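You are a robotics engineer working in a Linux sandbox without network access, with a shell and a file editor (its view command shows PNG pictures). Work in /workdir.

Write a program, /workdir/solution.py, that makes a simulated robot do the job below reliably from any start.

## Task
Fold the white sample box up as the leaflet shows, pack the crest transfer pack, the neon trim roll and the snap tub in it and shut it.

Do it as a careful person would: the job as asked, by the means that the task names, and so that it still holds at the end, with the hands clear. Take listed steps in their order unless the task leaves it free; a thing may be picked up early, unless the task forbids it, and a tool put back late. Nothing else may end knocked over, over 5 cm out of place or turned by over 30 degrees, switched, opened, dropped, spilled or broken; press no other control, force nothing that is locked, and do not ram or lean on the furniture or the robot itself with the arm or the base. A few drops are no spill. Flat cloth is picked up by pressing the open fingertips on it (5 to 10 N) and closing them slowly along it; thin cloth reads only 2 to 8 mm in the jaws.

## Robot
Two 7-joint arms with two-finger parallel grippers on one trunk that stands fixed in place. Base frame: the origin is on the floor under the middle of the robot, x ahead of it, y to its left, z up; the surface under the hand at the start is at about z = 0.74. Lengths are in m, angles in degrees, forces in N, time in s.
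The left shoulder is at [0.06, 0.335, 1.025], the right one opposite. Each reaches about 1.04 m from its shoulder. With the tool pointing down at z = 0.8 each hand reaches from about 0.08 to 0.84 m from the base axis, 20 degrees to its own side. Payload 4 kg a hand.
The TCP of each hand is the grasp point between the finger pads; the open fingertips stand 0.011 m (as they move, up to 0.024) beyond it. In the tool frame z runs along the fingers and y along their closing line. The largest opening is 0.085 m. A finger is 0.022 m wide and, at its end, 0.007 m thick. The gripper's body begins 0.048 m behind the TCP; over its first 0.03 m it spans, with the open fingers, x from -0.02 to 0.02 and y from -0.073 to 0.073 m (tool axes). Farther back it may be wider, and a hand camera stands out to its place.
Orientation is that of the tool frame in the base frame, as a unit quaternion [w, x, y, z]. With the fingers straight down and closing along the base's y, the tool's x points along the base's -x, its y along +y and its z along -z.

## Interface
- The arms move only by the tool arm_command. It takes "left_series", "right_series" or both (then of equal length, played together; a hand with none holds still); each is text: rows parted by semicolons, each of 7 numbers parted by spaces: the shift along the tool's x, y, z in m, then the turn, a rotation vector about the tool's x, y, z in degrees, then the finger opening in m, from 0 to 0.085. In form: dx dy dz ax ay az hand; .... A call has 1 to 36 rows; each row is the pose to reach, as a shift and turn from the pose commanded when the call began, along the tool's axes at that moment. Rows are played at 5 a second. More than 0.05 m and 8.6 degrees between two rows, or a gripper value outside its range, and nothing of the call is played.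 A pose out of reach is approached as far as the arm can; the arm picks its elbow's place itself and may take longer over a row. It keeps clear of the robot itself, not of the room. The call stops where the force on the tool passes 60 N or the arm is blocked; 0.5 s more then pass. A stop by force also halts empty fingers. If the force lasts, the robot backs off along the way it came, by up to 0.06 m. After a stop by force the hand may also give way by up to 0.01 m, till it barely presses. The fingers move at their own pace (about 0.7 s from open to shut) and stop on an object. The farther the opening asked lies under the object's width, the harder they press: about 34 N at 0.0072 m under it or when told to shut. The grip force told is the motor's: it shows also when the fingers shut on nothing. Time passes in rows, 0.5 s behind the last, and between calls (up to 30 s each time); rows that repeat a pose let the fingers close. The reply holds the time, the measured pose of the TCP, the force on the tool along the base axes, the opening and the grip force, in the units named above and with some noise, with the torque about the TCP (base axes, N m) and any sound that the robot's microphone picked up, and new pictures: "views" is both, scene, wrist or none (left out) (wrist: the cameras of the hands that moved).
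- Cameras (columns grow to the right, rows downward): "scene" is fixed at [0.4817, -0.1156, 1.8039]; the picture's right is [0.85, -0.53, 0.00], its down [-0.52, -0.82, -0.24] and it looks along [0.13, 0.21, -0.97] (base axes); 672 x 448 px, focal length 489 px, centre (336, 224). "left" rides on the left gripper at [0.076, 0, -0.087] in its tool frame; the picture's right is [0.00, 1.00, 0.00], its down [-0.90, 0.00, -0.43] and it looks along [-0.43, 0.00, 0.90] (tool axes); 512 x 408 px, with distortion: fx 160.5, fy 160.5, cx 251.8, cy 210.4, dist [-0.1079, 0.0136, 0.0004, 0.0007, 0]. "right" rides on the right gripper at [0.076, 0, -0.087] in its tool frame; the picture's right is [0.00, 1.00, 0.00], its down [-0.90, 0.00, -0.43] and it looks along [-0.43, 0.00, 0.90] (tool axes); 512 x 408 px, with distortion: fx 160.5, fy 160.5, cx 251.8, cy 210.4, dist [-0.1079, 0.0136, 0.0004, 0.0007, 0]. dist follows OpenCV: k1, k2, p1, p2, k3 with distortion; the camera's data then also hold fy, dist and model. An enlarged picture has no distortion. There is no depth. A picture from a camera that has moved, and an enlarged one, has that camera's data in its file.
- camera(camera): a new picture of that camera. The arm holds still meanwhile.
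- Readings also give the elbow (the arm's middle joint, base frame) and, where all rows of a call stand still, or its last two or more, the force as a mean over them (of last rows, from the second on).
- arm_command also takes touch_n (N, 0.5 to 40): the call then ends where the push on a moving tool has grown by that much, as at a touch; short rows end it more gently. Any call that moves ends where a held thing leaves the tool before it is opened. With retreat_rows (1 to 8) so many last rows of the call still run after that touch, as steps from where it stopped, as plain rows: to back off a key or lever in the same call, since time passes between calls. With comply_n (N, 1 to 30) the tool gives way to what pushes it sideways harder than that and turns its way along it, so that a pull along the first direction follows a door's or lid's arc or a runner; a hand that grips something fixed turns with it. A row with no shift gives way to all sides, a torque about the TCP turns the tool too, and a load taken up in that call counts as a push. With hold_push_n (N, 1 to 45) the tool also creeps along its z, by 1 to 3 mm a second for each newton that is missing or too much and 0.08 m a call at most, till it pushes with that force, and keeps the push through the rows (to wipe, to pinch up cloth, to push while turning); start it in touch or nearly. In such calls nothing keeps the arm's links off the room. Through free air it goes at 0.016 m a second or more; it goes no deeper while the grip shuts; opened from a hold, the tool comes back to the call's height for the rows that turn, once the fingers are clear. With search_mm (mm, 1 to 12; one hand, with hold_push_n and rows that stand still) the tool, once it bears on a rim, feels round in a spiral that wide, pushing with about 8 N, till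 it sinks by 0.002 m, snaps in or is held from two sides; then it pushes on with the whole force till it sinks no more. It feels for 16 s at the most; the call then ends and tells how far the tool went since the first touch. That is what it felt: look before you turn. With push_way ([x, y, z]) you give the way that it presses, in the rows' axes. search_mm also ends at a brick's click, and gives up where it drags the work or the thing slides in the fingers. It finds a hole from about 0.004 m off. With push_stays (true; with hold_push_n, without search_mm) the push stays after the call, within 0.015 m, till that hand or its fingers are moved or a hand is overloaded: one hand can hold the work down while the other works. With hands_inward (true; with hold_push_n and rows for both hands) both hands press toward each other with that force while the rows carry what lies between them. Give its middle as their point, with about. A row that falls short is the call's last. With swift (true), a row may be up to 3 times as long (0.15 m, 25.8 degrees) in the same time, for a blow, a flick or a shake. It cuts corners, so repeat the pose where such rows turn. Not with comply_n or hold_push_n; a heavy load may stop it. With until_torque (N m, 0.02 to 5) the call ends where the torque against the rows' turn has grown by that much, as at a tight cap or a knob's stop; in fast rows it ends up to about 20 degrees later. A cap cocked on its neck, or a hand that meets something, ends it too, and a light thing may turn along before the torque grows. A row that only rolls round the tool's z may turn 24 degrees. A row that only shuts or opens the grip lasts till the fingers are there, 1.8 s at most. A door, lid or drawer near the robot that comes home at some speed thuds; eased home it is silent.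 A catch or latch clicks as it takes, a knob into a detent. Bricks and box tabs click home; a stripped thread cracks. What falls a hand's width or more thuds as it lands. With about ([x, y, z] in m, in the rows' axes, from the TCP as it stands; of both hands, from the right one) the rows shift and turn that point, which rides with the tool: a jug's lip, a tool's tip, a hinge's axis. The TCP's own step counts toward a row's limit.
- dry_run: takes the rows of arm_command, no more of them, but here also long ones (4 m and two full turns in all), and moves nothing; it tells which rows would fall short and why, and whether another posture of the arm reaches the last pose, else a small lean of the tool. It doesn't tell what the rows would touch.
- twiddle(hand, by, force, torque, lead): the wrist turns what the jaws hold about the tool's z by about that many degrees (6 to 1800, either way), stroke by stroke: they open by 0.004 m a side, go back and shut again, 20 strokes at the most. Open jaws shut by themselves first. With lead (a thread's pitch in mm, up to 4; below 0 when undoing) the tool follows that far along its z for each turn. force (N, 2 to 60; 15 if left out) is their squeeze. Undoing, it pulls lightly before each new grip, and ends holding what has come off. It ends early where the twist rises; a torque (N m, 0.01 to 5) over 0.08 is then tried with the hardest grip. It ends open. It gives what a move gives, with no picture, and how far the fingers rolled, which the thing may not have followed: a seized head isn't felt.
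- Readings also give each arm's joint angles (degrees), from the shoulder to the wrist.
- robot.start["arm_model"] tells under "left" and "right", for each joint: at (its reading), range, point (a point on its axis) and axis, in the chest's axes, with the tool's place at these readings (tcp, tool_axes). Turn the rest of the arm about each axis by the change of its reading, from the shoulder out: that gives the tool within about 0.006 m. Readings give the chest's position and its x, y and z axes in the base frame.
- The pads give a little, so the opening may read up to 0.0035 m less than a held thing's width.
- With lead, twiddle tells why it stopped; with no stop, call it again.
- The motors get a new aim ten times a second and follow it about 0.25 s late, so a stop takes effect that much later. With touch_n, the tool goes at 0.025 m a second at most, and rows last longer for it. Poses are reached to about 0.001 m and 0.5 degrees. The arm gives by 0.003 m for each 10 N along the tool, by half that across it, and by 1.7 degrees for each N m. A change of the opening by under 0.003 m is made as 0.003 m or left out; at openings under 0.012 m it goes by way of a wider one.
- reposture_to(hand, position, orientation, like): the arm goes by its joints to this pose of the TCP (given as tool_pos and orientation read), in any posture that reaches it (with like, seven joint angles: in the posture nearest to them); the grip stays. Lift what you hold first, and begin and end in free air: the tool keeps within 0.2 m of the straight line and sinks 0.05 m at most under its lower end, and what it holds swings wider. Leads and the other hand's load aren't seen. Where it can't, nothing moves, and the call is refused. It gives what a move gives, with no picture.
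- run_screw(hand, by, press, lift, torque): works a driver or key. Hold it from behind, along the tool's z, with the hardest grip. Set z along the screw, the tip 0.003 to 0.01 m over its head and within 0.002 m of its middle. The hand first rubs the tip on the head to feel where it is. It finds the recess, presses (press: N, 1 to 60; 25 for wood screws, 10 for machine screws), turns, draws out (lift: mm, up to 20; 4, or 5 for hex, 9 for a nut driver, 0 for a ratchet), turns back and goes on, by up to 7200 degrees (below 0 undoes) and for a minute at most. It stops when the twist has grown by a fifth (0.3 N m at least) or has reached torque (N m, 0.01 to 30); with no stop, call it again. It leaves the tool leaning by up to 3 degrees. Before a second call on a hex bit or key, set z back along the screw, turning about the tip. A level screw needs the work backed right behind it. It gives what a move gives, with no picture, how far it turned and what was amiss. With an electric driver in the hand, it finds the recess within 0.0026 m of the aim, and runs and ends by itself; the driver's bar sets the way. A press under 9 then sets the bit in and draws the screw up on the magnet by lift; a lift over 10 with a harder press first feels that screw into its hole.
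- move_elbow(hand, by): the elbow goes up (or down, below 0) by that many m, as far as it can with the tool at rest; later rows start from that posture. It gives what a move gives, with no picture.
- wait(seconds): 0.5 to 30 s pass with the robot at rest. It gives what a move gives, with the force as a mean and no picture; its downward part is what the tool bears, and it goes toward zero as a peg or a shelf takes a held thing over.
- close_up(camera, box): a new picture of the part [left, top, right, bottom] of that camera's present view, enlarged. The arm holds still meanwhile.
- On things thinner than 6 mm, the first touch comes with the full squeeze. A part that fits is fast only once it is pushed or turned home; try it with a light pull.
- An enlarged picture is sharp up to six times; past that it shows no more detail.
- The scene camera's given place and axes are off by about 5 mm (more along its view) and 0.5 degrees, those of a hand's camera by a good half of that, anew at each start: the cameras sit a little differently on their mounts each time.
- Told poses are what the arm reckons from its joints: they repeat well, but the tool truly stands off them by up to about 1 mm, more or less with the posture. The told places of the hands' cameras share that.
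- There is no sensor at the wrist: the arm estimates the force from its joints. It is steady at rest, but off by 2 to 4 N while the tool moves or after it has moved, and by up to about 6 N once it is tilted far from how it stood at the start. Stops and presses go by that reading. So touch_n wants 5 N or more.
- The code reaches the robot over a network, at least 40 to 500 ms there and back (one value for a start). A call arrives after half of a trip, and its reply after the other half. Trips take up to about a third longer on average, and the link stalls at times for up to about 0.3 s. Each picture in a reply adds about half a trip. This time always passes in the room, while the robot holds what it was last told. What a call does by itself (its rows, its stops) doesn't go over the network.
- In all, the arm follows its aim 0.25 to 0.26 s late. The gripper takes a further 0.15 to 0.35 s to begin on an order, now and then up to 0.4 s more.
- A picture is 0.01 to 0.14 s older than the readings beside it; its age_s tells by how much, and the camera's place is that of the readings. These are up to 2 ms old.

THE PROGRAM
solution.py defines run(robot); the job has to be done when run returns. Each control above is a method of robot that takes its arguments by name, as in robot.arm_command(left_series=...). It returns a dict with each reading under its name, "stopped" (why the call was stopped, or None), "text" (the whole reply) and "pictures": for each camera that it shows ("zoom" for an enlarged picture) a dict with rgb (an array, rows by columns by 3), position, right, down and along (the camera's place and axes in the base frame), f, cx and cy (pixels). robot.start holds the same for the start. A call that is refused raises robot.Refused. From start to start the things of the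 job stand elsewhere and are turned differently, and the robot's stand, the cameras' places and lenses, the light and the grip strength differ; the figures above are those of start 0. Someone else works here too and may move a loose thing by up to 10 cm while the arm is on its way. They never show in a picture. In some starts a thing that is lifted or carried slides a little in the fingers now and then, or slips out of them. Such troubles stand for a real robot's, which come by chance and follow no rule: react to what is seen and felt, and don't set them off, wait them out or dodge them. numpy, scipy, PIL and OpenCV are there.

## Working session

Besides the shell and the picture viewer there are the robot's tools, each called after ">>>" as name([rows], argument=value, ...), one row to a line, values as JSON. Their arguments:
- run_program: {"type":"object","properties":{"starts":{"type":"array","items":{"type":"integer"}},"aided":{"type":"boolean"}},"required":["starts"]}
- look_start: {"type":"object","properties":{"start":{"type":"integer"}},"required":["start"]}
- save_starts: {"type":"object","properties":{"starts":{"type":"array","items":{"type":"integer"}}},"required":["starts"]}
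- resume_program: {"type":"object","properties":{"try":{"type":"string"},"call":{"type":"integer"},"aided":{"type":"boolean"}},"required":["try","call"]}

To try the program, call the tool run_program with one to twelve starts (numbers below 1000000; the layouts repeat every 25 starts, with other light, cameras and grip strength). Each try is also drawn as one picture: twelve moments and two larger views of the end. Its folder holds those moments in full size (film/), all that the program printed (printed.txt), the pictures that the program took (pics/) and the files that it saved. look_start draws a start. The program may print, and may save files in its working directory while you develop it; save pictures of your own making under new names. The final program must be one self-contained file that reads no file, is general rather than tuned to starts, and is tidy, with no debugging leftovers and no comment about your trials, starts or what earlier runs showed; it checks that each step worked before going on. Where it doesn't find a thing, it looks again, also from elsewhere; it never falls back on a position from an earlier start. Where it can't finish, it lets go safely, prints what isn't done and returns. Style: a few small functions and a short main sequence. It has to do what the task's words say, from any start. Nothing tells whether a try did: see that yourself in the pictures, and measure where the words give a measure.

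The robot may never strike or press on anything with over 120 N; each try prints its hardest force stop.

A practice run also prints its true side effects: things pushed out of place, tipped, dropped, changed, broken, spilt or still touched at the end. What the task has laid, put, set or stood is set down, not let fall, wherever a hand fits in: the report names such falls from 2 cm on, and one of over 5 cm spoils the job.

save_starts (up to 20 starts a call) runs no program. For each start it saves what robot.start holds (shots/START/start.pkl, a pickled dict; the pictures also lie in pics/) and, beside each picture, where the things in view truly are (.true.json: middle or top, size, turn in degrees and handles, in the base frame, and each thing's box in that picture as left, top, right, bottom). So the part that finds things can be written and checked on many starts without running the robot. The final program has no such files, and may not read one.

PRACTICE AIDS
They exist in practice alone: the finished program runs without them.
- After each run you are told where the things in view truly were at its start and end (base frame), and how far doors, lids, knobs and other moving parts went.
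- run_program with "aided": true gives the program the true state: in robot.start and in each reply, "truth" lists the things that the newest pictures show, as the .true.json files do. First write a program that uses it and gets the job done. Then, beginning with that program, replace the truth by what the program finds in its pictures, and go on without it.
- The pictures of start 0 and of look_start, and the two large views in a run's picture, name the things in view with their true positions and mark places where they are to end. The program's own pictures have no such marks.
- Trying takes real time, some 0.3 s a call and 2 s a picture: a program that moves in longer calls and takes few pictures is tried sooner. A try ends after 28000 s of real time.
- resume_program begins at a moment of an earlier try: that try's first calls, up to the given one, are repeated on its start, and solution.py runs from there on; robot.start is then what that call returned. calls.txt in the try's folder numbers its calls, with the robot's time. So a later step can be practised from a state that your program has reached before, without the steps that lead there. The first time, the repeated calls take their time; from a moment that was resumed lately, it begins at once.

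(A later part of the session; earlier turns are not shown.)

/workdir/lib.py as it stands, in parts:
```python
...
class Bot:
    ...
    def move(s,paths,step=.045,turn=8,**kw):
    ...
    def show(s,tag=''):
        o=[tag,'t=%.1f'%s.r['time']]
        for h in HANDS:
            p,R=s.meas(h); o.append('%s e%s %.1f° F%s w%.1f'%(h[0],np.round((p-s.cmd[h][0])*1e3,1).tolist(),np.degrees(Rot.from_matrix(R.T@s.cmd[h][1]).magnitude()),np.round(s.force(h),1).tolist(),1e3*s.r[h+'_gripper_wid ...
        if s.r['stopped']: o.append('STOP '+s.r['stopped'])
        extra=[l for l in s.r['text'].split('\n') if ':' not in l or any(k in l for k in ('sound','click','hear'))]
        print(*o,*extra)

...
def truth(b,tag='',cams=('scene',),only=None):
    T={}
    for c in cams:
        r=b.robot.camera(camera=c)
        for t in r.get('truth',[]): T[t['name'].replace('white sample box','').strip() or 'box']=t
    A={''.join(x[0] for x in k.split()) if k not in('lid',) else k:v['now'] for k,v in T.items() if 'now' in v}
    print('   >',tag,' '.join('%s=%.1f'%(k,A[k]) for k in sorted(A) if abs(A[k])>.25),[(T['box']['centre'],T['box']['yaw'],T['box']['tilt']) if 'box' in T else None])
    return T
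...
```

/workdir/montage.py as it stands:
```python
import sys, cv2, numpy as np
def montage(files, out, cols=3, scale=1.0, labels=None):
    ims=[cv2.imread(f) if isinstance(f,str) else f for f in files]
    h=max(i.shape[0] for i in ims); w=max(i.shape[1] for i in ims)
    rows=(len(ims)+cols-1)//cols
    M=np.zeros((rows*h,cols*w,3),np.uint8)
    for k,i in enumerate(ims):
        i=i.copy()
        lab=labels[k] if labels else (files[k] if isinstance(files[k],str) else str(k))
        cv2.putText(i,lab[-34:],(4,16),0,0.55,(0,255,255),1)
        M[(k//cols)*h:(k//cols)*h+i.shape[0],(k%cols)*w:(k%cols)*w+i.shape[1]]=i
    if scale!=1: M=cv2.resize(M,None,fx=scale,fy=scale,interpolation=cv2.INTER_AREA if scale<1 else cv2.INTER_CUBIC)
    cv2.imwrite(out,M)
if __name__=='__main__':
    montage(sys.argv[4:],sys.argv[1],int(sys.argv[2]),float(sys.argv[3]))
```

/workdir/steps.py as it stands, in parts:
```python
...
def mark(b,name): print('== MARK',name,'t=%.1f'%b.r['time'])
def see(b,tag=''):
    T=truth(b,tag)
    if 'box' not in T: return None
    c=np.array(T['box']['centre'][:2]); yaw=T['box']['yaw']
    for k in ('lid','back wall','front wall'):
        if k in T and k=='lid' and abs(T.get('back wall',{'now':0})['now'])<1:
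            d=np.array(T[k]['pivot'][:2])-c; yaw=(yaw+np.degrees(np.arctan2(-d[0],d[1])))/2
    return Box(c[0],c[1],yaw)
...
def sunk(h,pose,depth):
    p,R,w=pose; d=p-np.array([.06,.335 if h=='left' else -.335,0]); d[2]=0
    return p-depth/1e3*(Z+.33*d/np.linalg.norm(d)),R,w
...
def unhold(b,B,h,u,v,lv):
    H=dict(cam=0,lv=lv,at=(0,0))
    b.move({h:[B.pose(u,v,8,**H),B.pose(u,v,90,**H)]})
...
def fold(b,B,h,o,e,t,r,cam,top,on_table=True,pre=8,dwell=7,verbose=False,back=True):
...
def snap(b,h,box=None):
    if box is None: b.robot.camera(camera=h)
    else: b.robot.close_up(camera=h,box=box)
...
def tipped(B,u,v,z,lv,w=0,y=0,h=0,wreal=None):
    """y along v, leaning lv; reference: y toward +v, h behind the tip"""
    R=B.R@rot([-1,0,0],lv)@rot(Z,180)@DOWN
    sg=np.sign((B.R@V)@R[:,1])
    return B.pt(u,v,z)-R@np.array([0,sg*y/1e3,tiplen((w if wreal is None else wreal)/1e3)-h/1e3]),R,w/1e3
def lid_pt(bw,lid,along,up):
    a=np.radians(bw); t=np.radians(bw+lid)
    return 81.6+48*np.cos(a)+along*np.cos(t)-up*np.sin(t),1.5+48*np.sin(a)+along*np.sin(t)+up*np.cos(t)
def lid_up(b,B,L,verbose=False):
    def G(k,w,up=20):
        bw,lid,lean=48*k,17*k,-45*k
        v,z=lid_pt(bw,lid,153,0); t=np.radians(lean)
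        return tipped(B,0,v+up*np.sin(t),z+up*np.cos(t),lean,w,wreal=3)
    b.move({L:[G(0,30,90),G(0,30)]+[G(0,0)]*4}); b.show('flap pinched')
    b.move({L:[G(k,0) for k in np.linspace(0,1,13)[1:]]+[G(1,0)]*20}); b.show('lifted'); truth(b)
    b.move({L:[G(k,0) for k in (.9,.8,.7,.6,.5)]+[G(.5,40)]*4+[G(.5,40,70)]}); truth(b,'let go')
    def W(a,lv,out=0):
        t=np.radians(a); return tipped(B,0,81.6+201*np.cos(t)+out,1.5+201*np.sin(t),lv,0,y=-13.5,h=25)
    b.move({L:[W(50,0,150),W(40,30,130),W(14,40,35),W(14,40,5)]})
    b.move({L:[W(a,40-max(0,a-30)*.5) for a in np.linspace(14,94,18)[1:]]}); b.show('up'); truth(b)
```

```bash
cd /workdir; cat runs/024_start13/printed.txt | cut -c1-200 | head -20;  python montage.py view/m0.png 2 1 $(ls runs/024_start13/pics/*right.png)
```

```text
   >  bw=90.5 fw=89.7 iw=98.3 lbe=90.0 lf=82.0 lid=28.0 llw=83.5 ls=88.8 rbe=90.0 rlw=90.8 rs=88.8 wt=80.7 [([0.57, -0.065, 0.742], 0.0, 0)]
45 t=357.4 l e[0.5, 1.5, -0.1] 0.4° F[-0.2, 1.2, 0.9] w0.0 r e[1.8, 0.2, 7.0] 0.3° F[1.7, 0.2, 13.3] w0.0
   >  bw=90.5 fw=89.7 iw=98.3 lbe=90.0 lf=82.0 lid=43.6 llw=84.0 ls=88.8 rbe=90.0 rlw=90.8 rs=88.8 wt=80.7 [([0.57, -0.065, 0.742], 0.0, 0)]
55 t=359.0 l e[0.2, 0.7, 0.0] 0.4° F[2.0, 1.0, 1.8] w0.0 r e[1.8, 0.2, 7.0] 0.3° F[1.9, 0.5, 13.2] w0.0
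   >  bw=90.5 fw=89.7 iw=98.3 lbe=90.0 lf=82.0 lid=53.9 llw=86.4 ls=88.8 rbe=90.0 rlw=90.8 rs=88.8 wt=80.7 [([0.57, -0.065, 0.741], 0.0, 0)]
62 t=360.5 l e[-0.3, 0.8, 0.2] 0.4° F[1.9, 0.1, 1.2] w0.0 r e[1.8, 0.2, 7.0] 0.3° F[1.8, 0.3, 13.4] w0.0
   >  bw=90.5 fw=89.7 iw=98.3 lbe=90.0 lf=82.0 lid=60.9 llw=86.7 ls=88.8 rbe=90.0 rlw=90.8 rs=88.8 wt=80.7 [([0.57, -0.065, 0.741], 0.0, 0)]
68 t=362.0 l e[0.2, 3.0, 4.0] 0.3° F[-0.5, 4.8, 6.9] w0.0 r e[1.8, 0.0, 6.8] 0.4° F[2.0, -0.3, 12.8] w0.0
   >  bw=90.5 fw=89.5 iw=98.2 lbe=90.1 lf=81.8 lid=65.1 llw=86.8 ls=88.8 rbe=90.1 rlw=90.8 rs=88.8 wt=80.8 [([0.57, -0.065, 0.741], 0.0, 0)]
72 t=363.6 l e[1.1, 4.6, 11.4] 0.3° F[-5.6, 11.0, 17.9] w0.0 r e[2.4, -1.3, 6.3] 0.4° F[1.1, -0.9, 10.6] w0.0
   >  bw=90.5 fw=89.4 iw=97.1 lbe=90.1 lf=81.6 lid=65.2 llw=86.8 ls=88.8 rbe=90.1 rlw=90.8 rs=88.8 wt=82.0 [([0.571, -0.066, 0.741], -1.0, 0)]
76 t=365.0 l e[2.5, 5.3, 19.5] 0.5° F[-7.7, 14.9, 28.3] w0.0 r e[3.7, -3.4, 6.0] 0.7° F[2.9, -2.4, 9.0] w0.0
   >  bw=90.5 fw=89.3 iw=95.0 lbe=90.1 lf=81.3 lid=65.4 llw=86.9 ls=88.8 rbe=90.1 rlw=90.8 rs=88.8 wt=84.1 [([0.573, -0.068, 0.741], -1.0, 0)]
79 t=366.6 l e[2.5, 6.6, 25.6] 0.7° F[-9.7, 19.0, 36.4] w0.0 r e[3.7, -3.5, 5.6] 0.8° F[2.7, -2.7, 8.4] w0.0
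   >  bw=90.5 fw=89.3 iw=92.8 lbe=90.1 lf=81.3 lid=65.5 llw=87.0 ls=88.9 rbe=90.1 rlw=90.8 rs=88.9 wt=86.3 [([0.573, -0.068, 0.741], -1.0, 0)]
   > F away bw=90.3 fw=89.4 lbe=89.8 lf=34.3 lid=79.4 llw=87.4 ls=89.0 rbe=89.8 rlw=90.2 rs=89.0 wt=87.3 [([0.569, -0.066, 0.741], -1.0, 0)]
84 t=370.5 l e[0.1, 0.9, 0.3] 0.4° F[1.5, -0.7, 2.7] w0.0 r e[-0.1, 0.8, -0.4] 0.2° F[2.7, 1.6, -2.0] w0.0
   >  bw=90.5 fw=89.4 lbe=90.0 lf=34.3 lid=84.6 llw=87.5 ls=89.0 rbe=90.0 rlw=90.2 rs=89.0 wt=87.3 [([0.57, -0.066, 0.741], -1.0, 0)]
88 t=371.8 l e[0.6, 0.8, 3.6] 0.5° F[0.2, 0.2, 7.3] w0.0 r e[-0.2, 0.8, -0.3] 0.2° F[2.7, 1.7, -1.9] w0.0
   >  bw=90.5 fw=89.4 lbe=90.0 lf=23.0 lid=87.0 llw=87.6 ls=89.0 rbe=90.0 rlw=90.2 rs=89.0 wt=87.3 [([0.57, -0.066, 0.741], -1.0, 0)]
```

View /workdir/view/m0.png

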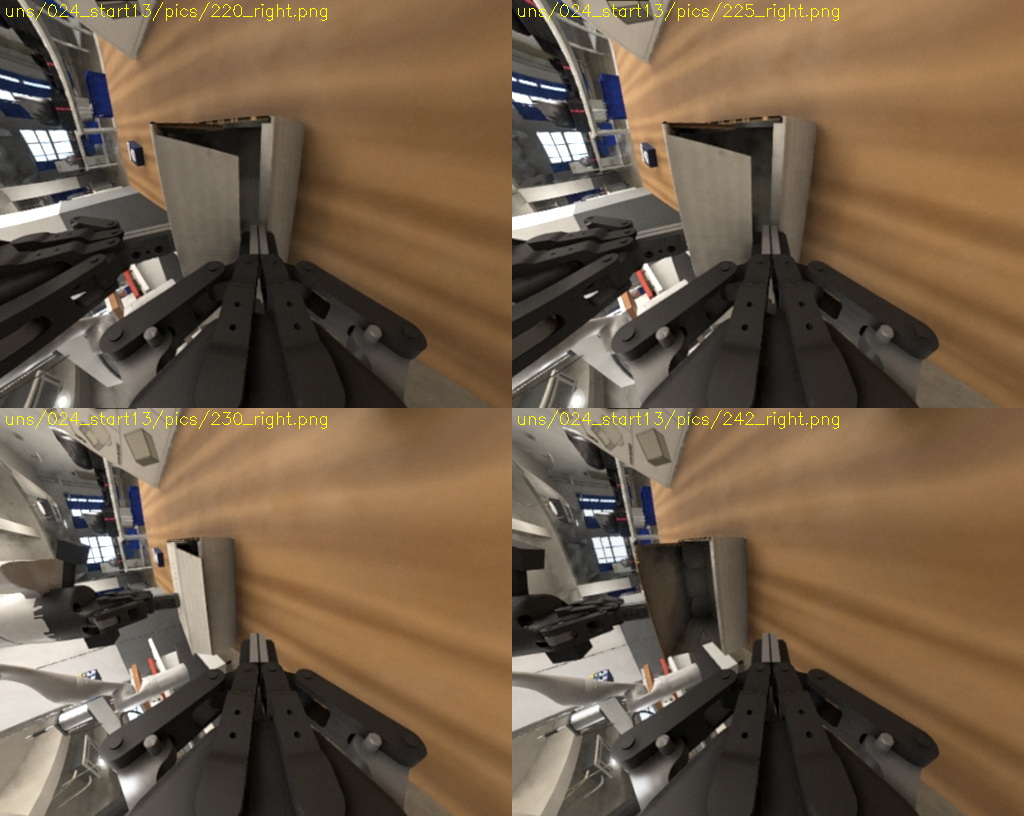

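```bash
cd /workdir
cat > solution.py <<'EOF'
import os,sys
sys.path.insert(0,'/workdir')
from steps import *
def run(robot):
    b=Bot(robot,'023')
    B=see(b)
    F,L='right','left'
    T=lambda v,z,lv=-40: tipped(B,0,v,z,lv,y=-6.5)
    def K(th,r=125,dz=0):
        t=np.radians(th)
        return tipped(B,0,81.6-r*np.sin(t)+1.5*np.cos(t),49.5+r*np.cos(t)+1.5*np.sin(t)+dz,20,y=-6.5)
    b.move({L:[K(t) for t in (45,55,63)]},step=.01); b.show('63'); truth(b)
    b.move({F:[T(-79,55),T(-105,55)]}); truth(b,'F back')
    b.move({L:[K(72)]},step=.01); b.show('72'); truth(b)
    for v in (-88,-82,-77,-74):
        b.move({F:[T(v,54)]},step=.004); b.show('push'); truth(b)
    snap(b,F)
    for th in (75,78,81):
        b.move({L:[K(th)]},step=.01); b.show(str(th)); truth(b)
    b.move({F:[T(-95,58),tipped(B,0,-200,60,-50)]}); truth(b,'F away',cams=('scene','right'))
    for th in (84,88,90):
        b.move({L:[K(th)]},step=.01); b.show(str(th)); truth(b)
    b.move({L:[K(90,dz=-10)]*3}); b.show('press'); truth(b)
    b.r=robot.wait(seconds=8)
    b.move({L:[K(90,dz=120)]},step=.01); truth(b,'released',cams=('scene','right'))
    b.r=robot.wait(seconds=8); truth(b)
EOF
```

```text
(no output)
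```

>>> resume_program(try="023_start13", call=167, aided=true)

```text
start 13: the program ran to its end; ended at 403 s after 39 calls; force stops 0; side effects: none; picture: runs/025_start13/film.png
truly, at the start (base frame, m): white sample box middle [0.614, -0.073, 0.741], turned 20.0 degrees; crest transfer pack middle [0.612, 0.337, 0.751], turned 166.0 degrees; white sample box inside top [0.614, -0.071, 0.743], turned 20.0 degrees; neon trim roll middle [0.753, -0.322, 0.752], turned 47.0 degrees; snap tub middle [0.895, -0.268, 0.755], turned -104.0 degrees; white sample box left front ear middle [0.548, -0.212, 0.741], turned to -0.0 degrees (shut 90.0, open 0.0); white sample box inner wall middle [0.67, -0.223, 0.741], turned to 0.0 degrees (shut 90.0, open 0.0); white sample box wall top middle [0.66, -0.198, 0.741], turned to -0.0 degrees (shut 90.0, open 0.0); white sample box front wall middle [0.651, -0.172, 0.741], turned to -0.0 degrees (shut 90.0, open 0.0); white sample box lid middle [0.543, 0.121, 0.741], turned to -0.0 degrees (shut 90.0, open 0.0); white sample box lid flap middle [0.51, 0.211, 0.741], turned to 0.0 degrees (shut 90.0, open 0.0); white sample box left lid wing middle [0.448, 0.089, 0.741], turned to 0.0 degrees (shut 90.0, open 0.0); white sample box left side middle [0.511, -0.111, 0.741], turned to 0.0 degrees (shut 90.0, open 0.0); white sample box right lid wing middle [0.636, 0.158, 0.741], turned to 0.0 degrees (shut 90.0, open 0.0); white sample box back wall middle [0.578, 0.026, 0.741], turned to -0.0 degrees (shut 90.0, open 0.0); white sample box left back ear middle [0.474, -0.012, 0.741], turned to 0.0 degrees (shut 90.0, open 0.0)
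truly, at the end (base frame, m): white sample box middle [0.57, -0.068, 0.742], turned -1.0 degrees; neon trim roll middle [0.753, -0.322, 0.752], turned 47.0 degrees; snap tub middle [0.895, -0.268, 0.755], turned -104.0 degrees; white sample box lid flap middle [0.569, -0.113, 0.862], turned to 95.9 degrees (shut 90.0, open 0.0); white sample box lid middle [0.57, -0.041, 0.834], turned to 61.9 degrees (shut 90.0, open 0.0); white sample box wall top middle [0.569, -0.146, 0.79], turned to 80.7 degrees (shut 90.0, open 0.0); white sample box left lid wing middle [0.487, -0.054, 0.821], turned to 87.2 degrees (shut 90.0, open 0.0); white sample box right lid wing middle [0.651, -0.056, 0.821], turned to 90.7 degrees (shut 90.0, open 0.0); white sample box front wall middle [0.569, -0.15, 0.766], turned to 89.5 degrees (shut 90.0, open 0.0); white sample box inner wall middle [0.569, -0.142, 0.767], turned to 98.3 degrees (shut 90.0, open 0.0); white sample box left side middle [0.483, -0.067, 0.766], turned to 89.5 degrees (shut 90.0, open 0.0); white sample box right side middle [0.656, -0.069, 0.766], turned to 89.5 degrees (shut 90.0, open 0.0); white sample box back wall middle [0.571, 0.017, 0.765], turned to 82.0 degrees (shut 90.0, open 0.0); white sample box left back ear middle [0.511, 0.012, 0.766], turned to 89.0 degrees (shut 90.0, open 0.0); white sample box right back ear middle [0.63, 0.01, 0.766], turned to 89.0 degrees (shut 90.0, open 0.0); leaflet middle [0.958, 0.059, 0.873], turned -75.0 degrees
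truly, parts that move: white sample box left front ear turns from 90 (shut) to 0 (open) degrees: -0 at the start, -0 to -0 on the way, -0 at the end; white sample box inner wall turns from 90 (shut) to 0 (open) degrees: 0 at the start, 0 to 98.3 on the way, 98.3 at the end; white sample box wall top turns from 90 (shut) to 0 (open) degrees: -0 at the start, -0 to 80.7 on the way, 80.7 at the end; white sample box front wall turns from 90 (shut) to 0 (open) degrees: -0 at the start, -0 to 89.7 on the way, 89.5 at the end; white sample box lid turns from 90 (shut) to 0 (open) degrees: -0 at the start, -0 to 92.1 on the way, 61.9 at the end; white sample box lid flap turns from 90 (shut) to 0 (open) degrees: 0 at the start, 0 to 123.4 on the way, 95.9 at the end; white sample box left lid wing turns from 90 (shut) to 0 (open) degrees: 0 at the start, 0 to 87.8 on the way, 87.2 at the end; white sample box left side turns from 90 (shut) to 0 (open) degrees: 0 at the start, 0 to 89.5 on the way, 89.5 at the end
[2.5, -1.8, -1.7] w0.0
   >  bw=90.4 fw=89.5 iw=98.3 lbe=89.9 lf=104.5 lid=71.2 llw=87.0 ls=88.8 rlw=90.8 rs=88.8 wt=80.7 [([0.57, -0.066, 0.741], 0.0, 0)]
push t=367.9 l e[0.3, 1.3, 0.4] 0.4° F[0.3, 1.6, 2.2] w0.0 r e[0.1, 0.2, -0.8] 0.4° F[1.3, -1.7, -1.0] w0.0
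   >  bw=90.4 fw=89.5 iw=98.3 lbe=89.9 lf=110.4 lid=71.2 llw=87.0 ls=88.8 rlw=90.8 rs=88.8 wt=80.7 [([0.57, -0.066, 0.741], 0.0, 0)]
75 t=369.5 l e[0.6, 0.7, 1.2] 0.3° F[1.6, 1.9, 2.9] w0.0 r e[0.2, -0.1, -1.1] 0.5° F[1.4, -2.3, -2.0] w0.0
   >  bw=90.5 fw=89.5 iw=98.3 lf=115.2 lid=74.1 llw=87.1 ls=88.8 rlw=90.8 rs=88.8 wt=80.7 [([0.571, -0.066, 0.741], 0.0, 0)]
78 t=370.8 l e[0.2, 1.1, 2.3] 0.4° F[0.6, 2.6, 5.2] w0.0 r e[0.2, -0.6, -1.5] 0.5° F[1.1, -3.0, -2.9] w0.0
   >  bw=90.5 fw=89.5 iw=98.3 lf=121.3 lid=76.7 llw=87.2 ls=88.8 rlw=90.8 rs=88.8 wt=80.7 [([0.571, -0.066, 0.741], 0.0, 0)]
81 t=372.1 l e[1.4, 1.8, 5.5] 0.3° F[1.2, 3.3, 8.6] w0.0 r e[0.5, -2.0, -2.8] 0.6° F[1.4, -3.0, -4.8] w0.0
   >  bw=90.3 fw=89.5 iw=98.3 lf=123.4 lid=78.6 llw=87.3 ls=88.8 rlw=90.8 rs=88.8 wt=80.7 [([0.571, -0.066, 0.741], 0.0, 0)]
   > F away bw=90.4 fw=89.5 iw=98.3 lf=96.0 lid=81.3 llw=87.3 ls=88.8 rbe=90.0 rlw=90.8 rs=88.8 wt=80.7 [([0.57, -0.067, 0.741], -1.0, 0)]
84 t=375.7 l e[0.5, 0.9, 0.1] 0.4° F[2.0, -0.1, 1.8] w0.0 r e[0.0, 0.0, 0.2] 0.2° F[1.1, 1.1, -1.0] w0.0
   >  bw=90.5 fw=89.5 iw=98.3 lf=95.9 lid=84.7 llw=87.5 ls=88.9 rbe=90.0 rlw=90.8 rs=88.9 wt=80.7 [([0.57, -0.067, 0.741], -1.0, 0)]
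88 t=377.7 l e[0.2, 0.3, 0.4] 0.4° F[2.2, 0.6, 2.2] w0.0 r e[0.0, -0.1, 0.2] 0.2° F[1.2, 1.2, -1.0] w0.0
   >  bw=90.5 fw=89.5 iw=98.3 lf=95.9 lid=88.9 llw=87.6 ls=89.1 rbe=90.0 rlw=90.8 rs=89.1 wt=80.7 [([0.57, -0.067, 0.741], -1.0, 0)]
90 t=379.1 l e[-0.4, 0.2, 0.6] 0.3° F[2.2, 0.3, 3.6] w0.0 r e[0.0, -0.1, 0.2] 0.2° F[1.0, 1.1, -1.1] w0.0
   >  bw=90.5 fw=89.5 iw=98.3 lf=95.9 lid=91.4 llw=87.8 ls=89.3 rbe=90.0 rlw=90.8 rs=89.3 wt=80.7 [([0.569, -0.067, 0.741], -1.0, 0)]
press t=380.7 l e[-0.1, 0.4, 7.5] 0.5° F[-1.5, 3.1, 13.4] w0.0 r e[-0.2, 0.0, 0.4] 0.2° F[1.1, 1.1, -1.1] w0.0
   >  bw=90.5 fw=89.5 iw=98.3 lf=96.1 lid=92.1 llw=87.8 ls=89.4 rbe=90.1 rlw=90.8 rs=89.4 wt=80.7 [([0.57, -0.068, 0.741], -1.0, 0)]
   > released bw=83.0 fw=89.5 iw=98.3 lbe=89.1 lf=95.9 lid=65.1 llw=87.3 ls=89.5 rbe=89.1 rlw=90.7 rs=89.5 wt=80.7 [([0.57, -0.068, 0.742], -1.0, 0)]
   >  bw=82.0 fw=89.5 iw=98.3 lbe=89.0 lf=95.9 lid=61.9 llw=87.2 ls=89.5 rbe=89.0 rlw=90.7 rs=89.5 wt=80.7 [([0.57, -0.068, 0.742], -1.0, 0)]
```

```bash
cd /workdir; cat runs/025_start13/printed.txt | cut -c1-200 | head -22;  python montage.py view/m0.png 3 1 $(ls runs/025_start13/pics/*right.png)
```

```text
   >  bw=90.5 fw=89.7 iw=98.3 lbe=90.0 lf=82.0 lid=28.0 llw=83.5 ls=88.8 rlw=90.8 rs=88.8 wt=80.7 [([0.57, -0.065, 0.742], 0.0, 0)]
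63 t=358.3 l e[-0.3, 0.9, 0.1] 0.3° F[1.3, 0.7, 1.0] w0.0 r e[1.8, 0.2, 7.0] 0.3° F[1.8, 0.3, 13.4] w0.0
   >  bw=90.5 fw=89.7 iw=98.3 lbe=90.0 lf=82.0 lid=62.2 llw=86.7 ls=88.8 rlw=90.8 rs=88.8 wt=80.7 [([0.57, -0.065, 0.741], 0.0, 0)]
   > F back bw=90.5 fw=89.5 iw=98.3 lbe=90.0 lf=82.0 lid=61.9 llw=86.7 ls=88.8 rlw=90.8 rs=88.8 wt=80.7 [([0.57, -0.065, 0.741], 0.0, 0)]
72 t=361.5 l e[0.1, 0.9, 0.1] 0.4° F[0.7, 1.1, 1.9] w0.0 r e[-0.2, 0.3, -0.3] 0.4° F[0.4, 1.3, 0.1] w0.0
   >  bw=90.5 fw=89.5 iw=98.3 lbe=90.0 lf=82.0 lid=71.3 llw=87.0 ls=88.8 rlw=90.8 rs=88.8 wt=80.7 [([0.57, -0.066, 0.741], 0.0, 0)]
push t=363.6 l e[0.2, 1.1, 0.3] 0.4° F[0.0, 0.8, 1.9] w0.0 r e[0.1, 0.4, -0.2] 0.4° F[0.7, -1.2, -0.1] w0.0
   >  bw=90.5 fw=89.5 iw=98.3 lbe=90.0 lf=88.0 lid=71.2 llw=87.0 ls=88.8 rlw=90.8 rs=88.8 wt=80.7 [([0.57, -0.066, 0.741], 0.0, 0)]
push t=365.1 l e[0.2, 1.1, 0.3] 0.4° F[0.1, 1.1, 2.0] w0.0 r e[-0.3, 0.8, -0.7] 0.4° F[1.4, -1.3, -1.7] w0.0
   >  bw=90.5 fw=89.5 iw=98.3 lbe=90.0 lf=97.2 lid=71.2 llw=87.0 ls=88.8 rlw=90.8 rs=88.8 wt=80.7 [([0.57, -0.066, 0.741], 0.0, 0)]
push t=366.6 l e[0.2, 1.2, 0.4] 0.4° F[0.2, 1.4, 2.1] w0.0 r e[-0.1, 0.0, -0.8] 0.4° F[2.5, -1.8, -1.7] w0.0
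   >  bw=90.4 fw=89.5 iw=98.3 lbe=89.9 lf=104.5 lid=71.2 llw=87.0 ls=88.8 rlw=90.8 rs=88.8 wt=80.7 [([0.57, -0.066, 0.741], 0.0, 0)]
push t=367.9 l e[0.3, 1.3, 0.4] 0.4° F[0.3, 1.6, 2.2] w0.0 r e[0.1, 0.2, -0.8] 0.4° F[1.3, -1.7, -1.0] w0.0
   >  bw=90.4 fw=89.5 iw=98.3 lbe=89.9 lf=110.4 lid=71.2 llw=87.0 ls=88.8 rlw=90.8 rs=88.8 wt=80.7 [([0.57, -0.066, 0.741], 0.0, 0)]
75 t=369.5 l e[0.6, 0.7, 1.2] 0.3° F[1.6, 1.9, 2.9] w0.0 r e[0.2, -0.1, -1.1] 0.5° F[1.4, -2.3, -2.0] w0.0
   >  bw=90.5 fw=89.5 iw=98.3 lf=115.2 lid=74.1 llw=87.1 ls=88.8 rlw=90.8 rs=88.8 wt=80.7 [([0.571, -0.066, 0.741], 0.0, 0)]
78 t=370.8 l e[0.2, 1.1, 2.3] 0.4° F[0.6, 2.6, 5.2] w0.0 r e[0.2, -0.6, -1.5] 0.5° F[1.1, -3.0, -2.9] w0.0
   >  bw=90.5 fw=89.5 iw=98.3 lf=121.3 lid=76.7 llw=87.2 ls=88.8 rlw=90.8 rs=88.8 wt=80.7 [([0.571, -0.066, 0.741], 0.0, 0)]
81 t=372.1 l e[1.4, 1.8, 5.5] 0.3° F[1.2, 3.3, 8.6] w0.0 r e[0.5, -2.0, -2.8] 0.6° F[1.4, -3.0, -4.8] w0.0
   >  bw=90.3 fw=89.5 iw=98.3 lf=123.4 lid=78.6 llw=87.3 ls=88.8 rlw=90.8 rs=88.8 wt=80.7 [([0.571, -0.066, 0.741], 0.0, 0)]
   > F away bw=90.4 fw=89.5 iw=98.3 lf=96.0 lid=81.3 llw=87.3 ls=88.8 rbe=90.0 rlw=90.8 rs=88.8 wt=80.7 [([0.57, -0.067, 0.741], -1.0, 0)]
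84 t=375.7 l e[0.5, 0.9, 0.1] 0.4° F[2.0, -0.1, 1.8] w0.0 r e[0.0, 0.0, 0.2] 0.2° F[1.1, 1.1, -1.0] w0.0
```

View /workdir/view/m0.png

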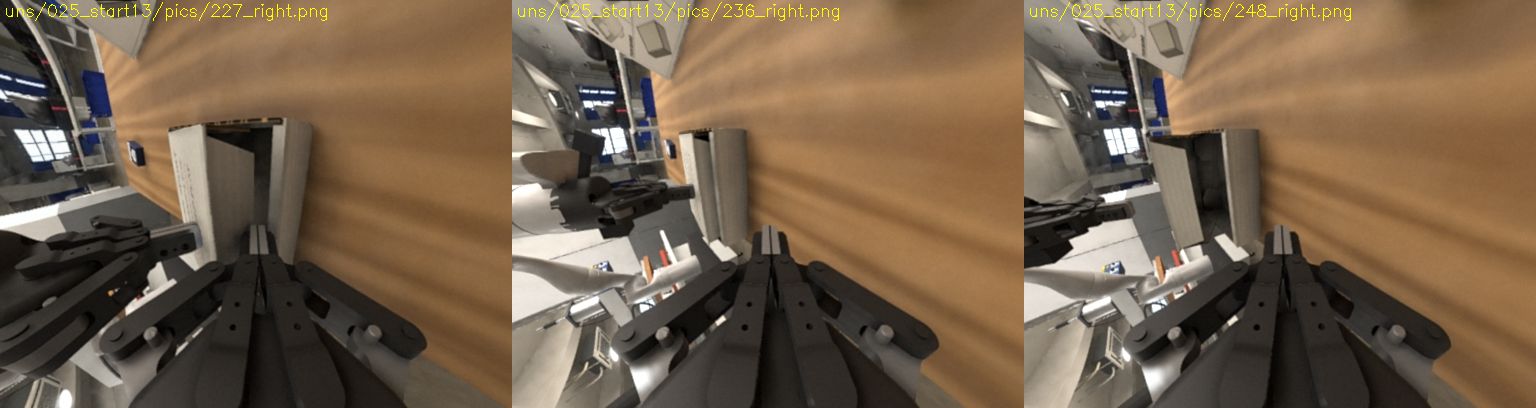

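```bash
cd /workdir; grep -n " 298\.[0-9]" runs/020_start13/calls.txt
python - <<'EOF'
s=open('steps.py').read()
s=s[:s.index("def lid_up(")]+'''def lid_up(b,B,L,verbose=False):
    def G(k,w,up=20):
        bw,lid,lean=50*k,14*k,25-62*k
        v,z=lid_pt(bw,lid,153,0); t=np.radians(lean)
        return tipped(B,0,v+up*np.sin(t),z+up*np.cos(t),lean,w,wreal=3)
    b.move({L:[G(0,40,90),G(0,40,22)]+[G(0,0,22)]*4}); b.show('flap pinched')
    b.move({L:[G(k,0,22) for k in np.linspace(0,1,13)[1:]]+[G(1,0,22)]*15}); b.show('lifted'); truth(b)
    b.move({L:[G(k,0,22) for k in (.9,.8,.7,.6,.5)]+[G(.5,40,22)]*4+[G(.5,40,80)]}); truth(b,'let go')
    def W(a,lv,out=0):
        t=np.radians(a); return tipped(B,0,81.6+201*np.cos(t)+out,1.5+201*np.sin(t),lv,0,y=-13.5,h=21)
    b.move({L:[W(42,30,130),W(12,50,40),W(12,50,5)]})
    b.move({L:[W(a,50-max(0,a-25)*.5) for a in np.linspace(12,94,18)[1:]]}); b.show('up'); truth(b)
def shut(b,B,F,L,tuck=-67.5):
    T=lambda v,z,lv=-58,y=-6.5: tipped(B,0,v,z,lv,y=y)
    def K(th,r=125,dz=0):
        t=np.radians(th)
        return tipped(B,0,81.6-r*np.sin(t)+1.5*np.cos(t),49.5+r*np.cos(t)+1.5*np.sin(t)+dz,20,y=-6.5)
    b.move({L:[K(t) for t in (10,20,30,45,55,63)]},step=.015); b.show('63'); truth(b)
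    mark(b,'63')
    b.move({F:[T(-79,56),T(-115,58),T(-112,90,-42,6.5)]}); truth(b,'F back')
    b.move({L:[K(71.5)]},step=.01); b.show('72'); truth(b)
    for v,z in ((-92,84),(-85,77),(-77,70),(tuck,64)):
        b.move({F:[T(v,z,-42,6.5)]},step=.004); b.show('push'); truth(b)
    for th in (75,78.5):
        b.move({L:[K(th)]},step=.01); b.show(str(th)); truth(b)
    b.move({F:[T(-85,64,-42,6.5),tipped(B,0,-200,60,-50)]}); truth(b,'F away',cams=('scene',F))
    for th in (84,88,91):
        b.move({L:[K(th)]},step=.01); b.show(str(th)); truth(b)
    b.move({L:[K(90,dz=-10)]*3}); b.show('press'); truth(b)
    b.r=b.robot.wait(seconds=8)
    b.move({L:[K(90,dz=120)]},step=.01); truth(b,'released',cams=('scene',F))
    for i in range(2): b.r=b.robot.wait(seconds=10); truth(b)
'''
open('steps.py','w').write(s)
EOF
cat > solution.py <<'EOF'
import os,sys
sys.path.insert(0,'/workdir')
from steps import *
def run(robot):
    b=Bot(robot,'020')
    B=see(b)
    F,L='right','left'
    fold(b,B,'left',(0,282.6,0),V,U,39.4,90,100,pre=6,dwell=.5); B=see(b,'flap')
    unhold(b,B,F,0,175,-30)
    T=lambda v,z: tipped(B,0,v,z,-58,y=-6.5)
    b.move({F:[T(-79,100),T(-79,54),sunk(F,T(-79,51),10),sunk(F,T(-79,51),10)]}); B=see(b); b.show('held')
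    mark(b,'held')
    lid_up(b,B,L)
    shut(b,B,F,L)
EOF
```

```text
143:143 298.2 s arm_command
144:144 298.4 s camera
```

>>> resume_program(try="020_start13", call=144, aided=true)

```text
start 13: the program ran to its end; ended at 406 s after 58 calls; force stops 0; side effects: sample box flap is still touched; picture: runs/026_start13/film.png
truly, at the start (base frame, m): white sample box middle [0.614, -0.073, 0.741], turned 20.0 degrees; crest transfer pack middle [0.612, 0.337, 0.751], turned 166.0 degrees; white sample box inside top [0.614, -0.071, 0.743], turned 20.0 degrees; neon trim roll middle [0.753, -0.322, 0.752], turned 47.0 degrees; snap tub middle [0.895, -0.268, 0.755], turned -104.0 degrees; white sample box left front ear middle [0.548, -0.212, 0.741], turned to -0.0 degrees (shut 90.0, open 0.0); white sample box inner wall middle [0.67, -0.223, 0.741], turned to 0.0 degrees (shut 90.0, open 0.0); white sample box wall top middle [0.66, -0.198, 0.741], turned to -0.0 degrees (shut 90.0, open 0.0); white sample box front wall middle [0.651, -0.172, 0.741], turned to -0.0 degrees (shut 90.0, open 0.0); white sample box lid middle [0.543, 0.121, 0.741], turned to -0.0 degrees (shut 90.0, open 0.0); white sample box lid flap middle [0.51, 0.211, 0.741], turned to 0.0 degrees (shut 90.0, open 0.0); white sample box left lid wing middle [0.448, 0.089, 0.741], turned to 0.0 degrees (shut 90.0, open 0.0); white sample box left side middle [0.511, -0.111, 0.741], turned to 0.0 degrees (shut 90.0, open 0.0); white sample box right lid wing middle [0.636, 0.158, 0.741], turned to 0.0 degrees (shut 90.0, open 0.0); white sample box back wall middle [0.578, 0.026, 0.741], turned to -0.0 degrees (shut 90.0, open 0.0); white sample box left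 back ear middle [0.474, -0.012, 0.741], turned to 0.0 degrees (shut 90.0, open 0.0)
truly, at the end (base frame, m): white sample box middle [0.572, -0.043, 0.742], turned 0.0 degrees; white sample box inside top [0.572, -0.042, 0.743], turned 0.0 degrees; neon trim roll middle [0.753, -0.322, 0.752], turned 47.0 degrees; snap tub middle [0.895, -0.268, 0.755], turned -104.0 degrees; white sample box lid flap middle [0.572, -0.089, 0.896], turned to -2.5 degrees (shut 90.0, open 0.0); white sample box lid middle [0.572, -0.014, 0.836], turned to 60.8 degrees (shut 90.0, open 0.0); white sample box wall top middle [0.571, -0.122, 0.79], turned to 85.7 degrees (shut 90.0, open 0.0); white sample box left lid wing middle [0.489, -0.028, 0.824], turned to 86.8 degrees (shut 90.0, open 0.0); white sample box right lid wing middle [0.654, -0.029, 0.824], turned to 90.7 degrees (shut 90.0, open 0.0); white sample box front wall middle [0.571, -0.125, 0.766], turned to 89.4 degrees (shut 90.0, open 0.0); white sample box inner wall middle [0.572, -0.118, 0.766], turned to 93.4 degrees (shut 90.0, open 0.0); white sample box right front ear middle [0.629, -0.122, 0.766], turned to 89.6 degrees (shut 90.0, open 0.0); white sample box left side middle [0.485, -0.043, 0.766], turned to 89.1 degrees (shut 90.0, open 0.0); white sample box right side middle [0.659, -0.044, 0.766], turned to 89.1 degrees (shut 90.0, open 0.0); white sample box back wall middle [0.572, 0.042, 0.765], turned to 80.9 degrees (shut 90.0, open 0.0); white sample box left back ear middle [0.512, 0.036, 0.766], turned to 88.9 degrees (shut 90.0, open 0.0)
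truly, parts that move: white sample box left front ear turns from 90 (shut) to 0 (open) degrees: -0 at the start, -0 to -0 on the way, -0 at the end; white sample box inner wall turns from 90 (shut) to 0 (open) degrees: 0 at the start, 0 to 107.6 on the way, 93.4 at the end; white sample box wall top turns from 90 (shut) to 0 (open) degrees: -0 at the start, -0 to 85.7 on the way, 85.7 at the end; white sample box front wall turns from 90 (shut) to 0 (open) degrees: -0 at the start, -0 to 90.3 on the way, 89.4 at the end; white sample box lid turns from 90 (shut) to 0 (open) degrees: -0 at the start, -0 to 90.2 on the way, 60.8 at the end; white sample box lid flap turns from 90 (shut) to 0 (open) degrees: 0 at the start, -34.6 to 93.4 on the way, -2.5 at the end; white sample box left lid wing turns from 90 (shut) to 0 (open) degrees: 0 at the start, 0 to 141.3 on the way, 86.8 at the end; white sample box left side turns from 90 (shut) to 0 (open) degrees: 0 at the start, 0 to 89.1 on the way, 89.1 at the end
-0.1, 0.3, 0.9] 0.1° F[3.1, -0.5, 0.7] w0.0 r e[-0.3, 0.3, -0.7] 0.1° F[0.7, -0.4, -0.6] w0.0
   >  bw=90.4 fw=89.5 iw=98.4 lf=58.9 lid=74.0 llw=87.1 ls=88.8 rfe=89.6 rlw=90.8 rs=88.8 wt=80.7 [([0.57, -0.052, 0.741], 0.0, 0)]
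push t=359.8 l e[-0.1, 0.4, 0.8] 0.2° F[3.1, -0.5, 0.8] w0.0 r e[0.2, 0.1, -0.3] 0.1° F[1.0, -0.6, 0.3] w0.0
   >  bw=90.3 fw=89.5 iw=98.4 lf=58.6 lid=75.8 llw=87.2 ls=88.8 rfe=89.6 rlw=90.8 rs=88.8 wt=80.7 [([0.571, -0.042, 0.741], 0.0, 0)]
75 t=361.1 l e[-0.6, 0.2, 1.3] 0.2° F[2.1, 0.4, 1.3] w0.0 r e[0.5, -0.0, -0.2] 0.1° F[1.0, -0.5, -0.1] w0.0
   >  bw=90.5 fw=89.5 iw=98.4 lf=54.3 lid=76.8 llw=87.2 ls=88.8 rfe=89.6 rlw=90.8 rs=88.8 wt=80.7 [([0.571, -0.042, 0.741], 0.0, 0)]
78.5 t=362.4 l e[0.0, 0.7, 1.3] 0.1° F[1.4, -0.2, 2.4] w0.0 r e[0.4, 0.2, -0.2] 0.1° F[1.1, -0.3, -0.2] w0.0
   >  bw=90.5 fw=89.5 iw=98.4 lf=50.3 lid=80.0 llw=87.3 ls=88.8 rfe=89.6 rlw=90.8 rs=88.8 wt=80.7 [([0.571, -0.042, 0.741], 0.0, 0)]
   > F away bw=90.5 fw=89.5 iw=98.4 lf=50.3 lid=80.0 llw=87.3 ls=88.8 rfe=89.6 rlw=90.8 rs=88.8 wt=80.7 [([0.571, -0.042, 0.742], 0.0, 0)]
84 t=366.1 l e[-0.8, 0.8, 2.0] 0.1° F[1.8, 0.7, 4.0] w0.0 r e[0.0, 0.4, 0.6] 0.3° F[0.5, 0.4, -1.4] w0.0
   >  bw=90.5 fw=89.5 iw=98.4 lf=45.8 lid=84.8 llw=87.5 ls=88.9 rfe=89.6 rlw=90.8 rs=88.9 wt=80.7 [([0.571, -0.042, 0.742], 0.0, 0)]
88 t=367.4 l e[0.1, 0.3, 5.5] 0.4° F[0.0, 0.9, 8.3] w0.0 r e[-0.1, 0.5, 0.7] 0.3° F[0.4, 0.5, -1.3] w0.0
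   >  bw=90.5 fw=89.5 iw=98.4 lf=26.6 lid=86.7 llw=87.5 ls=89.0 rfe=89.6 rlw=90.8 rs=89.0 wt=80.7 [([0.571, -0.043, 0.741], 0.0, 0)]
91 t=368.7 l e[0.5, 0.0, 9.3] 0.5° F[-0.6, 1.9, 13.0] w0.0 r e[-0.2, 0.5, 0.8] 0.3° F[0.5, 0.4, -1.3] w0.0
   >  bw=90.5 fw=89.5 iw=98.4 lf=11.4 lid=87.7 llw=87.6 ls=89.0 rfe=89.6 rlw=90.8 rs=89.0 wt=80.7 [([0.572, -0.043, 0.741], 0.0, 0)]
press t=370.4 l e[0.4, 0.1, 15.4] 0.8° F[-3.1, 4.0, 20.9] w0.0 r e[-0.3, 0.5, 0.9] 0.3° F[0.5, 0.5, -1.3] w0.0
   >  bw=90.5 fw=89.4 iw=94.2 lf=-4.0 lid=88.3 llw=87.6 ls=89.1 rfe=89.6 rlw=90.8 rs=89.1 wt=84.9 [([0.572, -0.043, 0.741], 0.0, 0)]
   > released bw=82.5 fw=89.4 iw=93.4 lbe=89.0 lf=-4.6 lid=63.3 llw=86.9 ls=89.1 rfe=89.6 rlw=90.7 rs=89.1 wt=85.7 [([0.572, -0.043, 0.742], 0.0, 0)]
   >  bw=80.9 fw=89.4 iw=93.4 lbe=88.9 lf=-2.7 lid=60.8 llw=86.8 ls=89.1 rfe=89.6 rlw=90.7 rs=89.1 wt=85.7 [([0.572, -0.043, 0.742], 0.0, 0)]
   >  bw=80.9 fw=89.4 iw=93.4 lbe=88.9 lf=-2.5 lid=60.8 llw=86.8 ls=89.1 rfe=89.6 rlw=90.7 rs=89.1 wt=85.7 [([0.572, -0.043, 0.742], 0.0, 0)]
```

```bash
cd /workdir; cat runs/026_start13/printed.txt | cut -c1-170 | head -42;  python montage.py view/m0.png 3 1 $(ls runs/026_start13/pics/*right.png)
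```

```text
   >  iw=98.5 lbe=89.6 llw=83.5 ls=88.7 rbe=89.9 rlw=90.8 rs=88.7 wt=80.5 [([0.568, -0.062, 0.742], -1.0, 0)]
over t=313.3 l e[1.7, -0.4, 9.7] 0.3° F[-4.3, 2.6, 22.0] w41.6 r e[7.2, 1.0, 19.2] 1.4° F[0.8, -3.0, 22.4] w0.0
   > held iw=98.5 lbe=89.6 lf=93.4 llw=83.5 ls=88.7 rbe=89.9 rlw=90.8 rs=88.7 wt=80.5 [([0.57, -0.064, 0.742], 0.0, 0)]
STOPTEXT ['stopped in row 7 (left hand): the held thing left the tool; the commanded pose is now the measured one']
   > flap iw=98.5 lbe=89.6 lf=49.9 llw=83.5 ls=88.7 rbe=89.9 rlw=90.8 rs=88.7 wt=80.6 [([0.57, -0.064, 0.742], 0.0, 0)]
   >  fw=89.5 iw=98.5 lbe=89.6 lf=49.9 llw=83.5 ls=88.7 rfe=89.6 rlw=90.8 rs=88.7 wt=80.6 [([0.569, -0.065, 0.742], 0.0, 0)]
held t=321.8 l e[-0.4, 0.2, -0.1] 0.2° F[0.2, 0.3, 1.3] w39.9 r e[1.5, 1.4, 6.9] 0.7° F[2.9, 2.2, 12.5] w0.0
== MARK held t=321.8
flap pinched t=328.4 l e[-0.3, 0.0, 0.3] 0.4° F[1.8, -0.6, -0.5] w2.6 r e[1.4, 1.2, 6.8] 0.7° F[2.7, 2.1, 12.6] w0.0
lifted t=334.6 l e[-0.6, 1.0, 1.0] 0.7° F[2.2, 0.5, 1.3] w3.3 r e[1.3, 1.1, 6.8] 0.7° F[1.0, 1.3, 11.6] w0.0
   >  fw=89.5 iw=98.4 lbe=89.6 lf=62.9 lid=14.7 llw=83.5 ls=88.8 rfe=89.6 rlw=90.8 rs=88.8 wt=80.6 [([0.569, -0.065, 0.742], 0.0, 0)]
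   > let go fw=89.5 iw=98.4 lbe=89.6 lf=50.0 lid=1.7 llw=83.5 ls=88.8 rfe=89.6 rlw=90.8 rs=88.8 wt=80.7 [([0.569, -0.065, 0.741], 0.0, 0)]
up t=345.6 l e[-0.4, 0.9, 1.0] 0.2° F[2.0, 1.8, 0.4] w0.0 r e[1.2, 0.8, 6.7] 0.6° F[1.2, 1.1, 11.5] w0.0
   >  bw=85.3 fw=89.5 iw=98.4 lf=50.0 lid=12.0 llw=83.5 ls=88.8 rfe=89.6 rlw=90.8 rs=88.8 wt=80.7 [([0.569, -0.065, 0.742], 0.0, 1)]
63 t=349.1 l e[-0.3, 0.6, 1.5] 0.2° F[1.3, -0.1, 0.9] w0.0 r e[1.2, 1.2, 6.7] 0.7° F[0.3, 0.4, 11.4] w0.0
   >  bw=90.5 fw=89.5 iw=98.4 lf=50.0 lid=61.4 llw=86.7 ls=88.8 rfe=89.6 rlw=90.8 rs=88.8 wt=80.7 [([0.569, -0.065, 0.742], 0.0, 0)]
== MARK 63 t=349.1
   > F back bw=90.5 fw=89.5 iw=98.4 lf=50.0 lid=61.1 llw=86.7 ls=88.8 rfe=89.6 rlw=90.8 rs=88.8 wt=80.7 [([0.569, -0.066, 0.741], 0.0, 0)]
72 t=352.5 l e[-0.4, 0.2, 1.1] 0.1° F[2.9, -0.5, 1.7] w0.0 r e[0.1, 0.4, -0.7] 0.1° F[1.0, 0.3, -2.1] w0.0
   >  bw=90.5 fw=89.5 iw=98.4 lf=50.0 lid=70.1 llw=87.0 ls=88.8 rfe=89.6 rlw=90.8 rs=88.8 wt=80.7 [([0.57, -0.068, 0.741], 0.0, 0)]
push t=354.8 l e[-0.1, 0.5, 0.9] 0.2° F[3.0, -0.1, 1.2] w0.0 r e[0.0, -0.2, -0.3] 0.1° F[0.8, -0.1, -1.4] w0.0
   >  bw=90.5 fw=89.5 iw=98.4 lf=54.0 lid=70.1 llw=87.0 ls=88.8 rfe=89.6 rlw=90.8 rs=88.8 wt=80.7 [([0.57, -0.068, 0.741], 0.0, 0)]
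push t=356.5 l e[-0.1, 0.3, 0.8] 0.1° F[3.2, -0.5, 0.7] w0.0 r e[0.0, 0.4, -0.4] 0.1° F[0.6, 0.0, -0.1] w0.0
   >  bw=90.4 fw=89.5 iw=98.4 lf=59.4 lid=71.6 llw=87.0 ls=88.8 rfe=89.6 rlw=90.8 rs=88.8 wt=80.7 [([0.57, -0.062, 0.741], 0.0, 0)]
push t=358.1 l e[-0.1, 0.3, 0.9] 0.1° F[3.1, -0.5, 0.7] w0.0 r e[-0.3, 0.3, -0.7] 0.1° F[0.7, -0.4, -0.6] w0.0
   >  bw=90.4 fw=89.5 iw=98.4 lf=58.9 lid=74.0 llw=87.1 ls=88.8 rfe=89.6 rlw=90.8 rs=88.8 wt=80.7 [([0.57, -0.052, 0.741], 0.0, 0)]
push t=359.8 l e[-0.1, 0.4, 0.8] 0.2° F[3.1, -0.5, 0.8] w0.0 r e[0.2, 0.1, -0.3] 0.1° F[1.0, -0.6, 0.3] w0.0
   >  bw=90.3 fw=89.5 iw=98.4 lf=58.6 lid=75.8 llw=87.2 ls=88.8 rfe=89.6 rlw=90.8 rs=88.8 wt=80.7 [([0.571, -0.042, 0.741], 0.0, 0)]
75 t=361.1 l e[-0.6, 0.2, 1.3] 0.2° F[2.1, 0.4, 1.3] w0.0 r e[0.5, -0.0, -0.2] 0.1° F[1.0, -0.5, -0.1] w0.0
   >  bw=90.5 fw=89.5 iw=98.4 lf=54.3 lid=76.8 llw=87.2 ls=88.8 rfe=89.6 rlw=90.8 rs=88.8 wt=80.7 [([0.571, -0.042, 0.741], 0.0, 0)]
78.5 t=362.4 l e[0.0, 0.7, 1.3] 0.1° F[1.4, -0.2, 2.4] w0.0 r e[0.4, 0.2, -0.2] 0.1° F[1.1, -0.3, -0.2] w0.0
   >  bw=90.5 fw=89.5 iw=98.4 lf=50.3 lid=80.0 llw=87.3 ls=88.8 rfe=89.6 rlw=90.8 rs=88.8 wt=80.7 [([0.571, -0.042, 0.741], 0.0, 0)]
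   > F away bw=90.5 fw=89.5 iw=98.4 lf=50.3 lid=80.0 llw=87.3 ls=88.8 rfe=89.6 rlw=90.8 rs=88.8 wt=80.7 [([0.571, -0.042, 0.742], 0.0, 0)]
84 t=366.1 l e[-0.8, 0.8, 2.0] 0.1° F[1.8, 0.7, 4.0] w0.0 r e[0.0, 0.4, 0.6] 0.3° F[0.5, 0.4, -1.4] w0.0
   >  bw=90.5 fw=89.5 iw=98.4 lf=45.8 lid=84.8 llw=87.5 ls=88.9 rfe=89.6 rlw=90.8 rs=88.9 wt=80.7 [([0.571, -0.042, 0.742], 0.0, 0)]
88 t=367.4 l e[0.1, 0.3, 5.5] 0.4° F[0.0, 0.9, 8.3] w0.0 r e[-0.1, 0.5, 0.7] 0.3° F[0.4, 0.5, -1.3] w0.0
   >  bw=90.5 fw=89.5 iw=98.4 lf=26.6 lid=86.7 llw=87.5 ls=89.0 rfe=89.6 rlw=90.8 rs=89.0 wt=80.7 [([0.571, -0.043, 0.741], 0.0, 0)]
91 t=368.7 l e[0.5, 0.0, 9.3] 0.5° F[-0.6, 1.9, 13.0] w0.0 r e[-0.2, 0.5, 0.8] 0.3° F[0.5, 0.4, -1.3] w0.0
   >  bw=90.5 fw=89.5 iw=98.4 lf=11.4 lid=87.7 llw=87.6 ls=89.0 rfe=89.6 rlw=90.8 rs=89.0 wt=80.7 [([0.572, -0.043, 0.741], 0.0, 0)]
press t=370.4 l e[0.4, 0.1, 15.4] 0.8° F[-3.1, 4.0, 20.9] w0.0 r e[-0.3, 0.5, 0.9] 0.3° F[0.5, 0.5, -1.3] w0.0
   >  bw=90.5 fw=89.4 iw=94.2 lf=-4.0 lid=88.3 llw=87.6 ls=89.1 rfe=89.6 rlw=90.8 rs=89.1 wt=84.9 [([0.572, -0.043, 0.741], 0.0, 0)]
   > released bw=82.5 fw=89.4 iw=93.4 lbe=89.0 lf=-4.6 lid=63.3 llw=86.9 ls=89.1 rfe=89.6 rlw=90.7 rs=89.1 wt=85.7 [([0.572, -0.043, 0.742], 0.0, 0)]
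```

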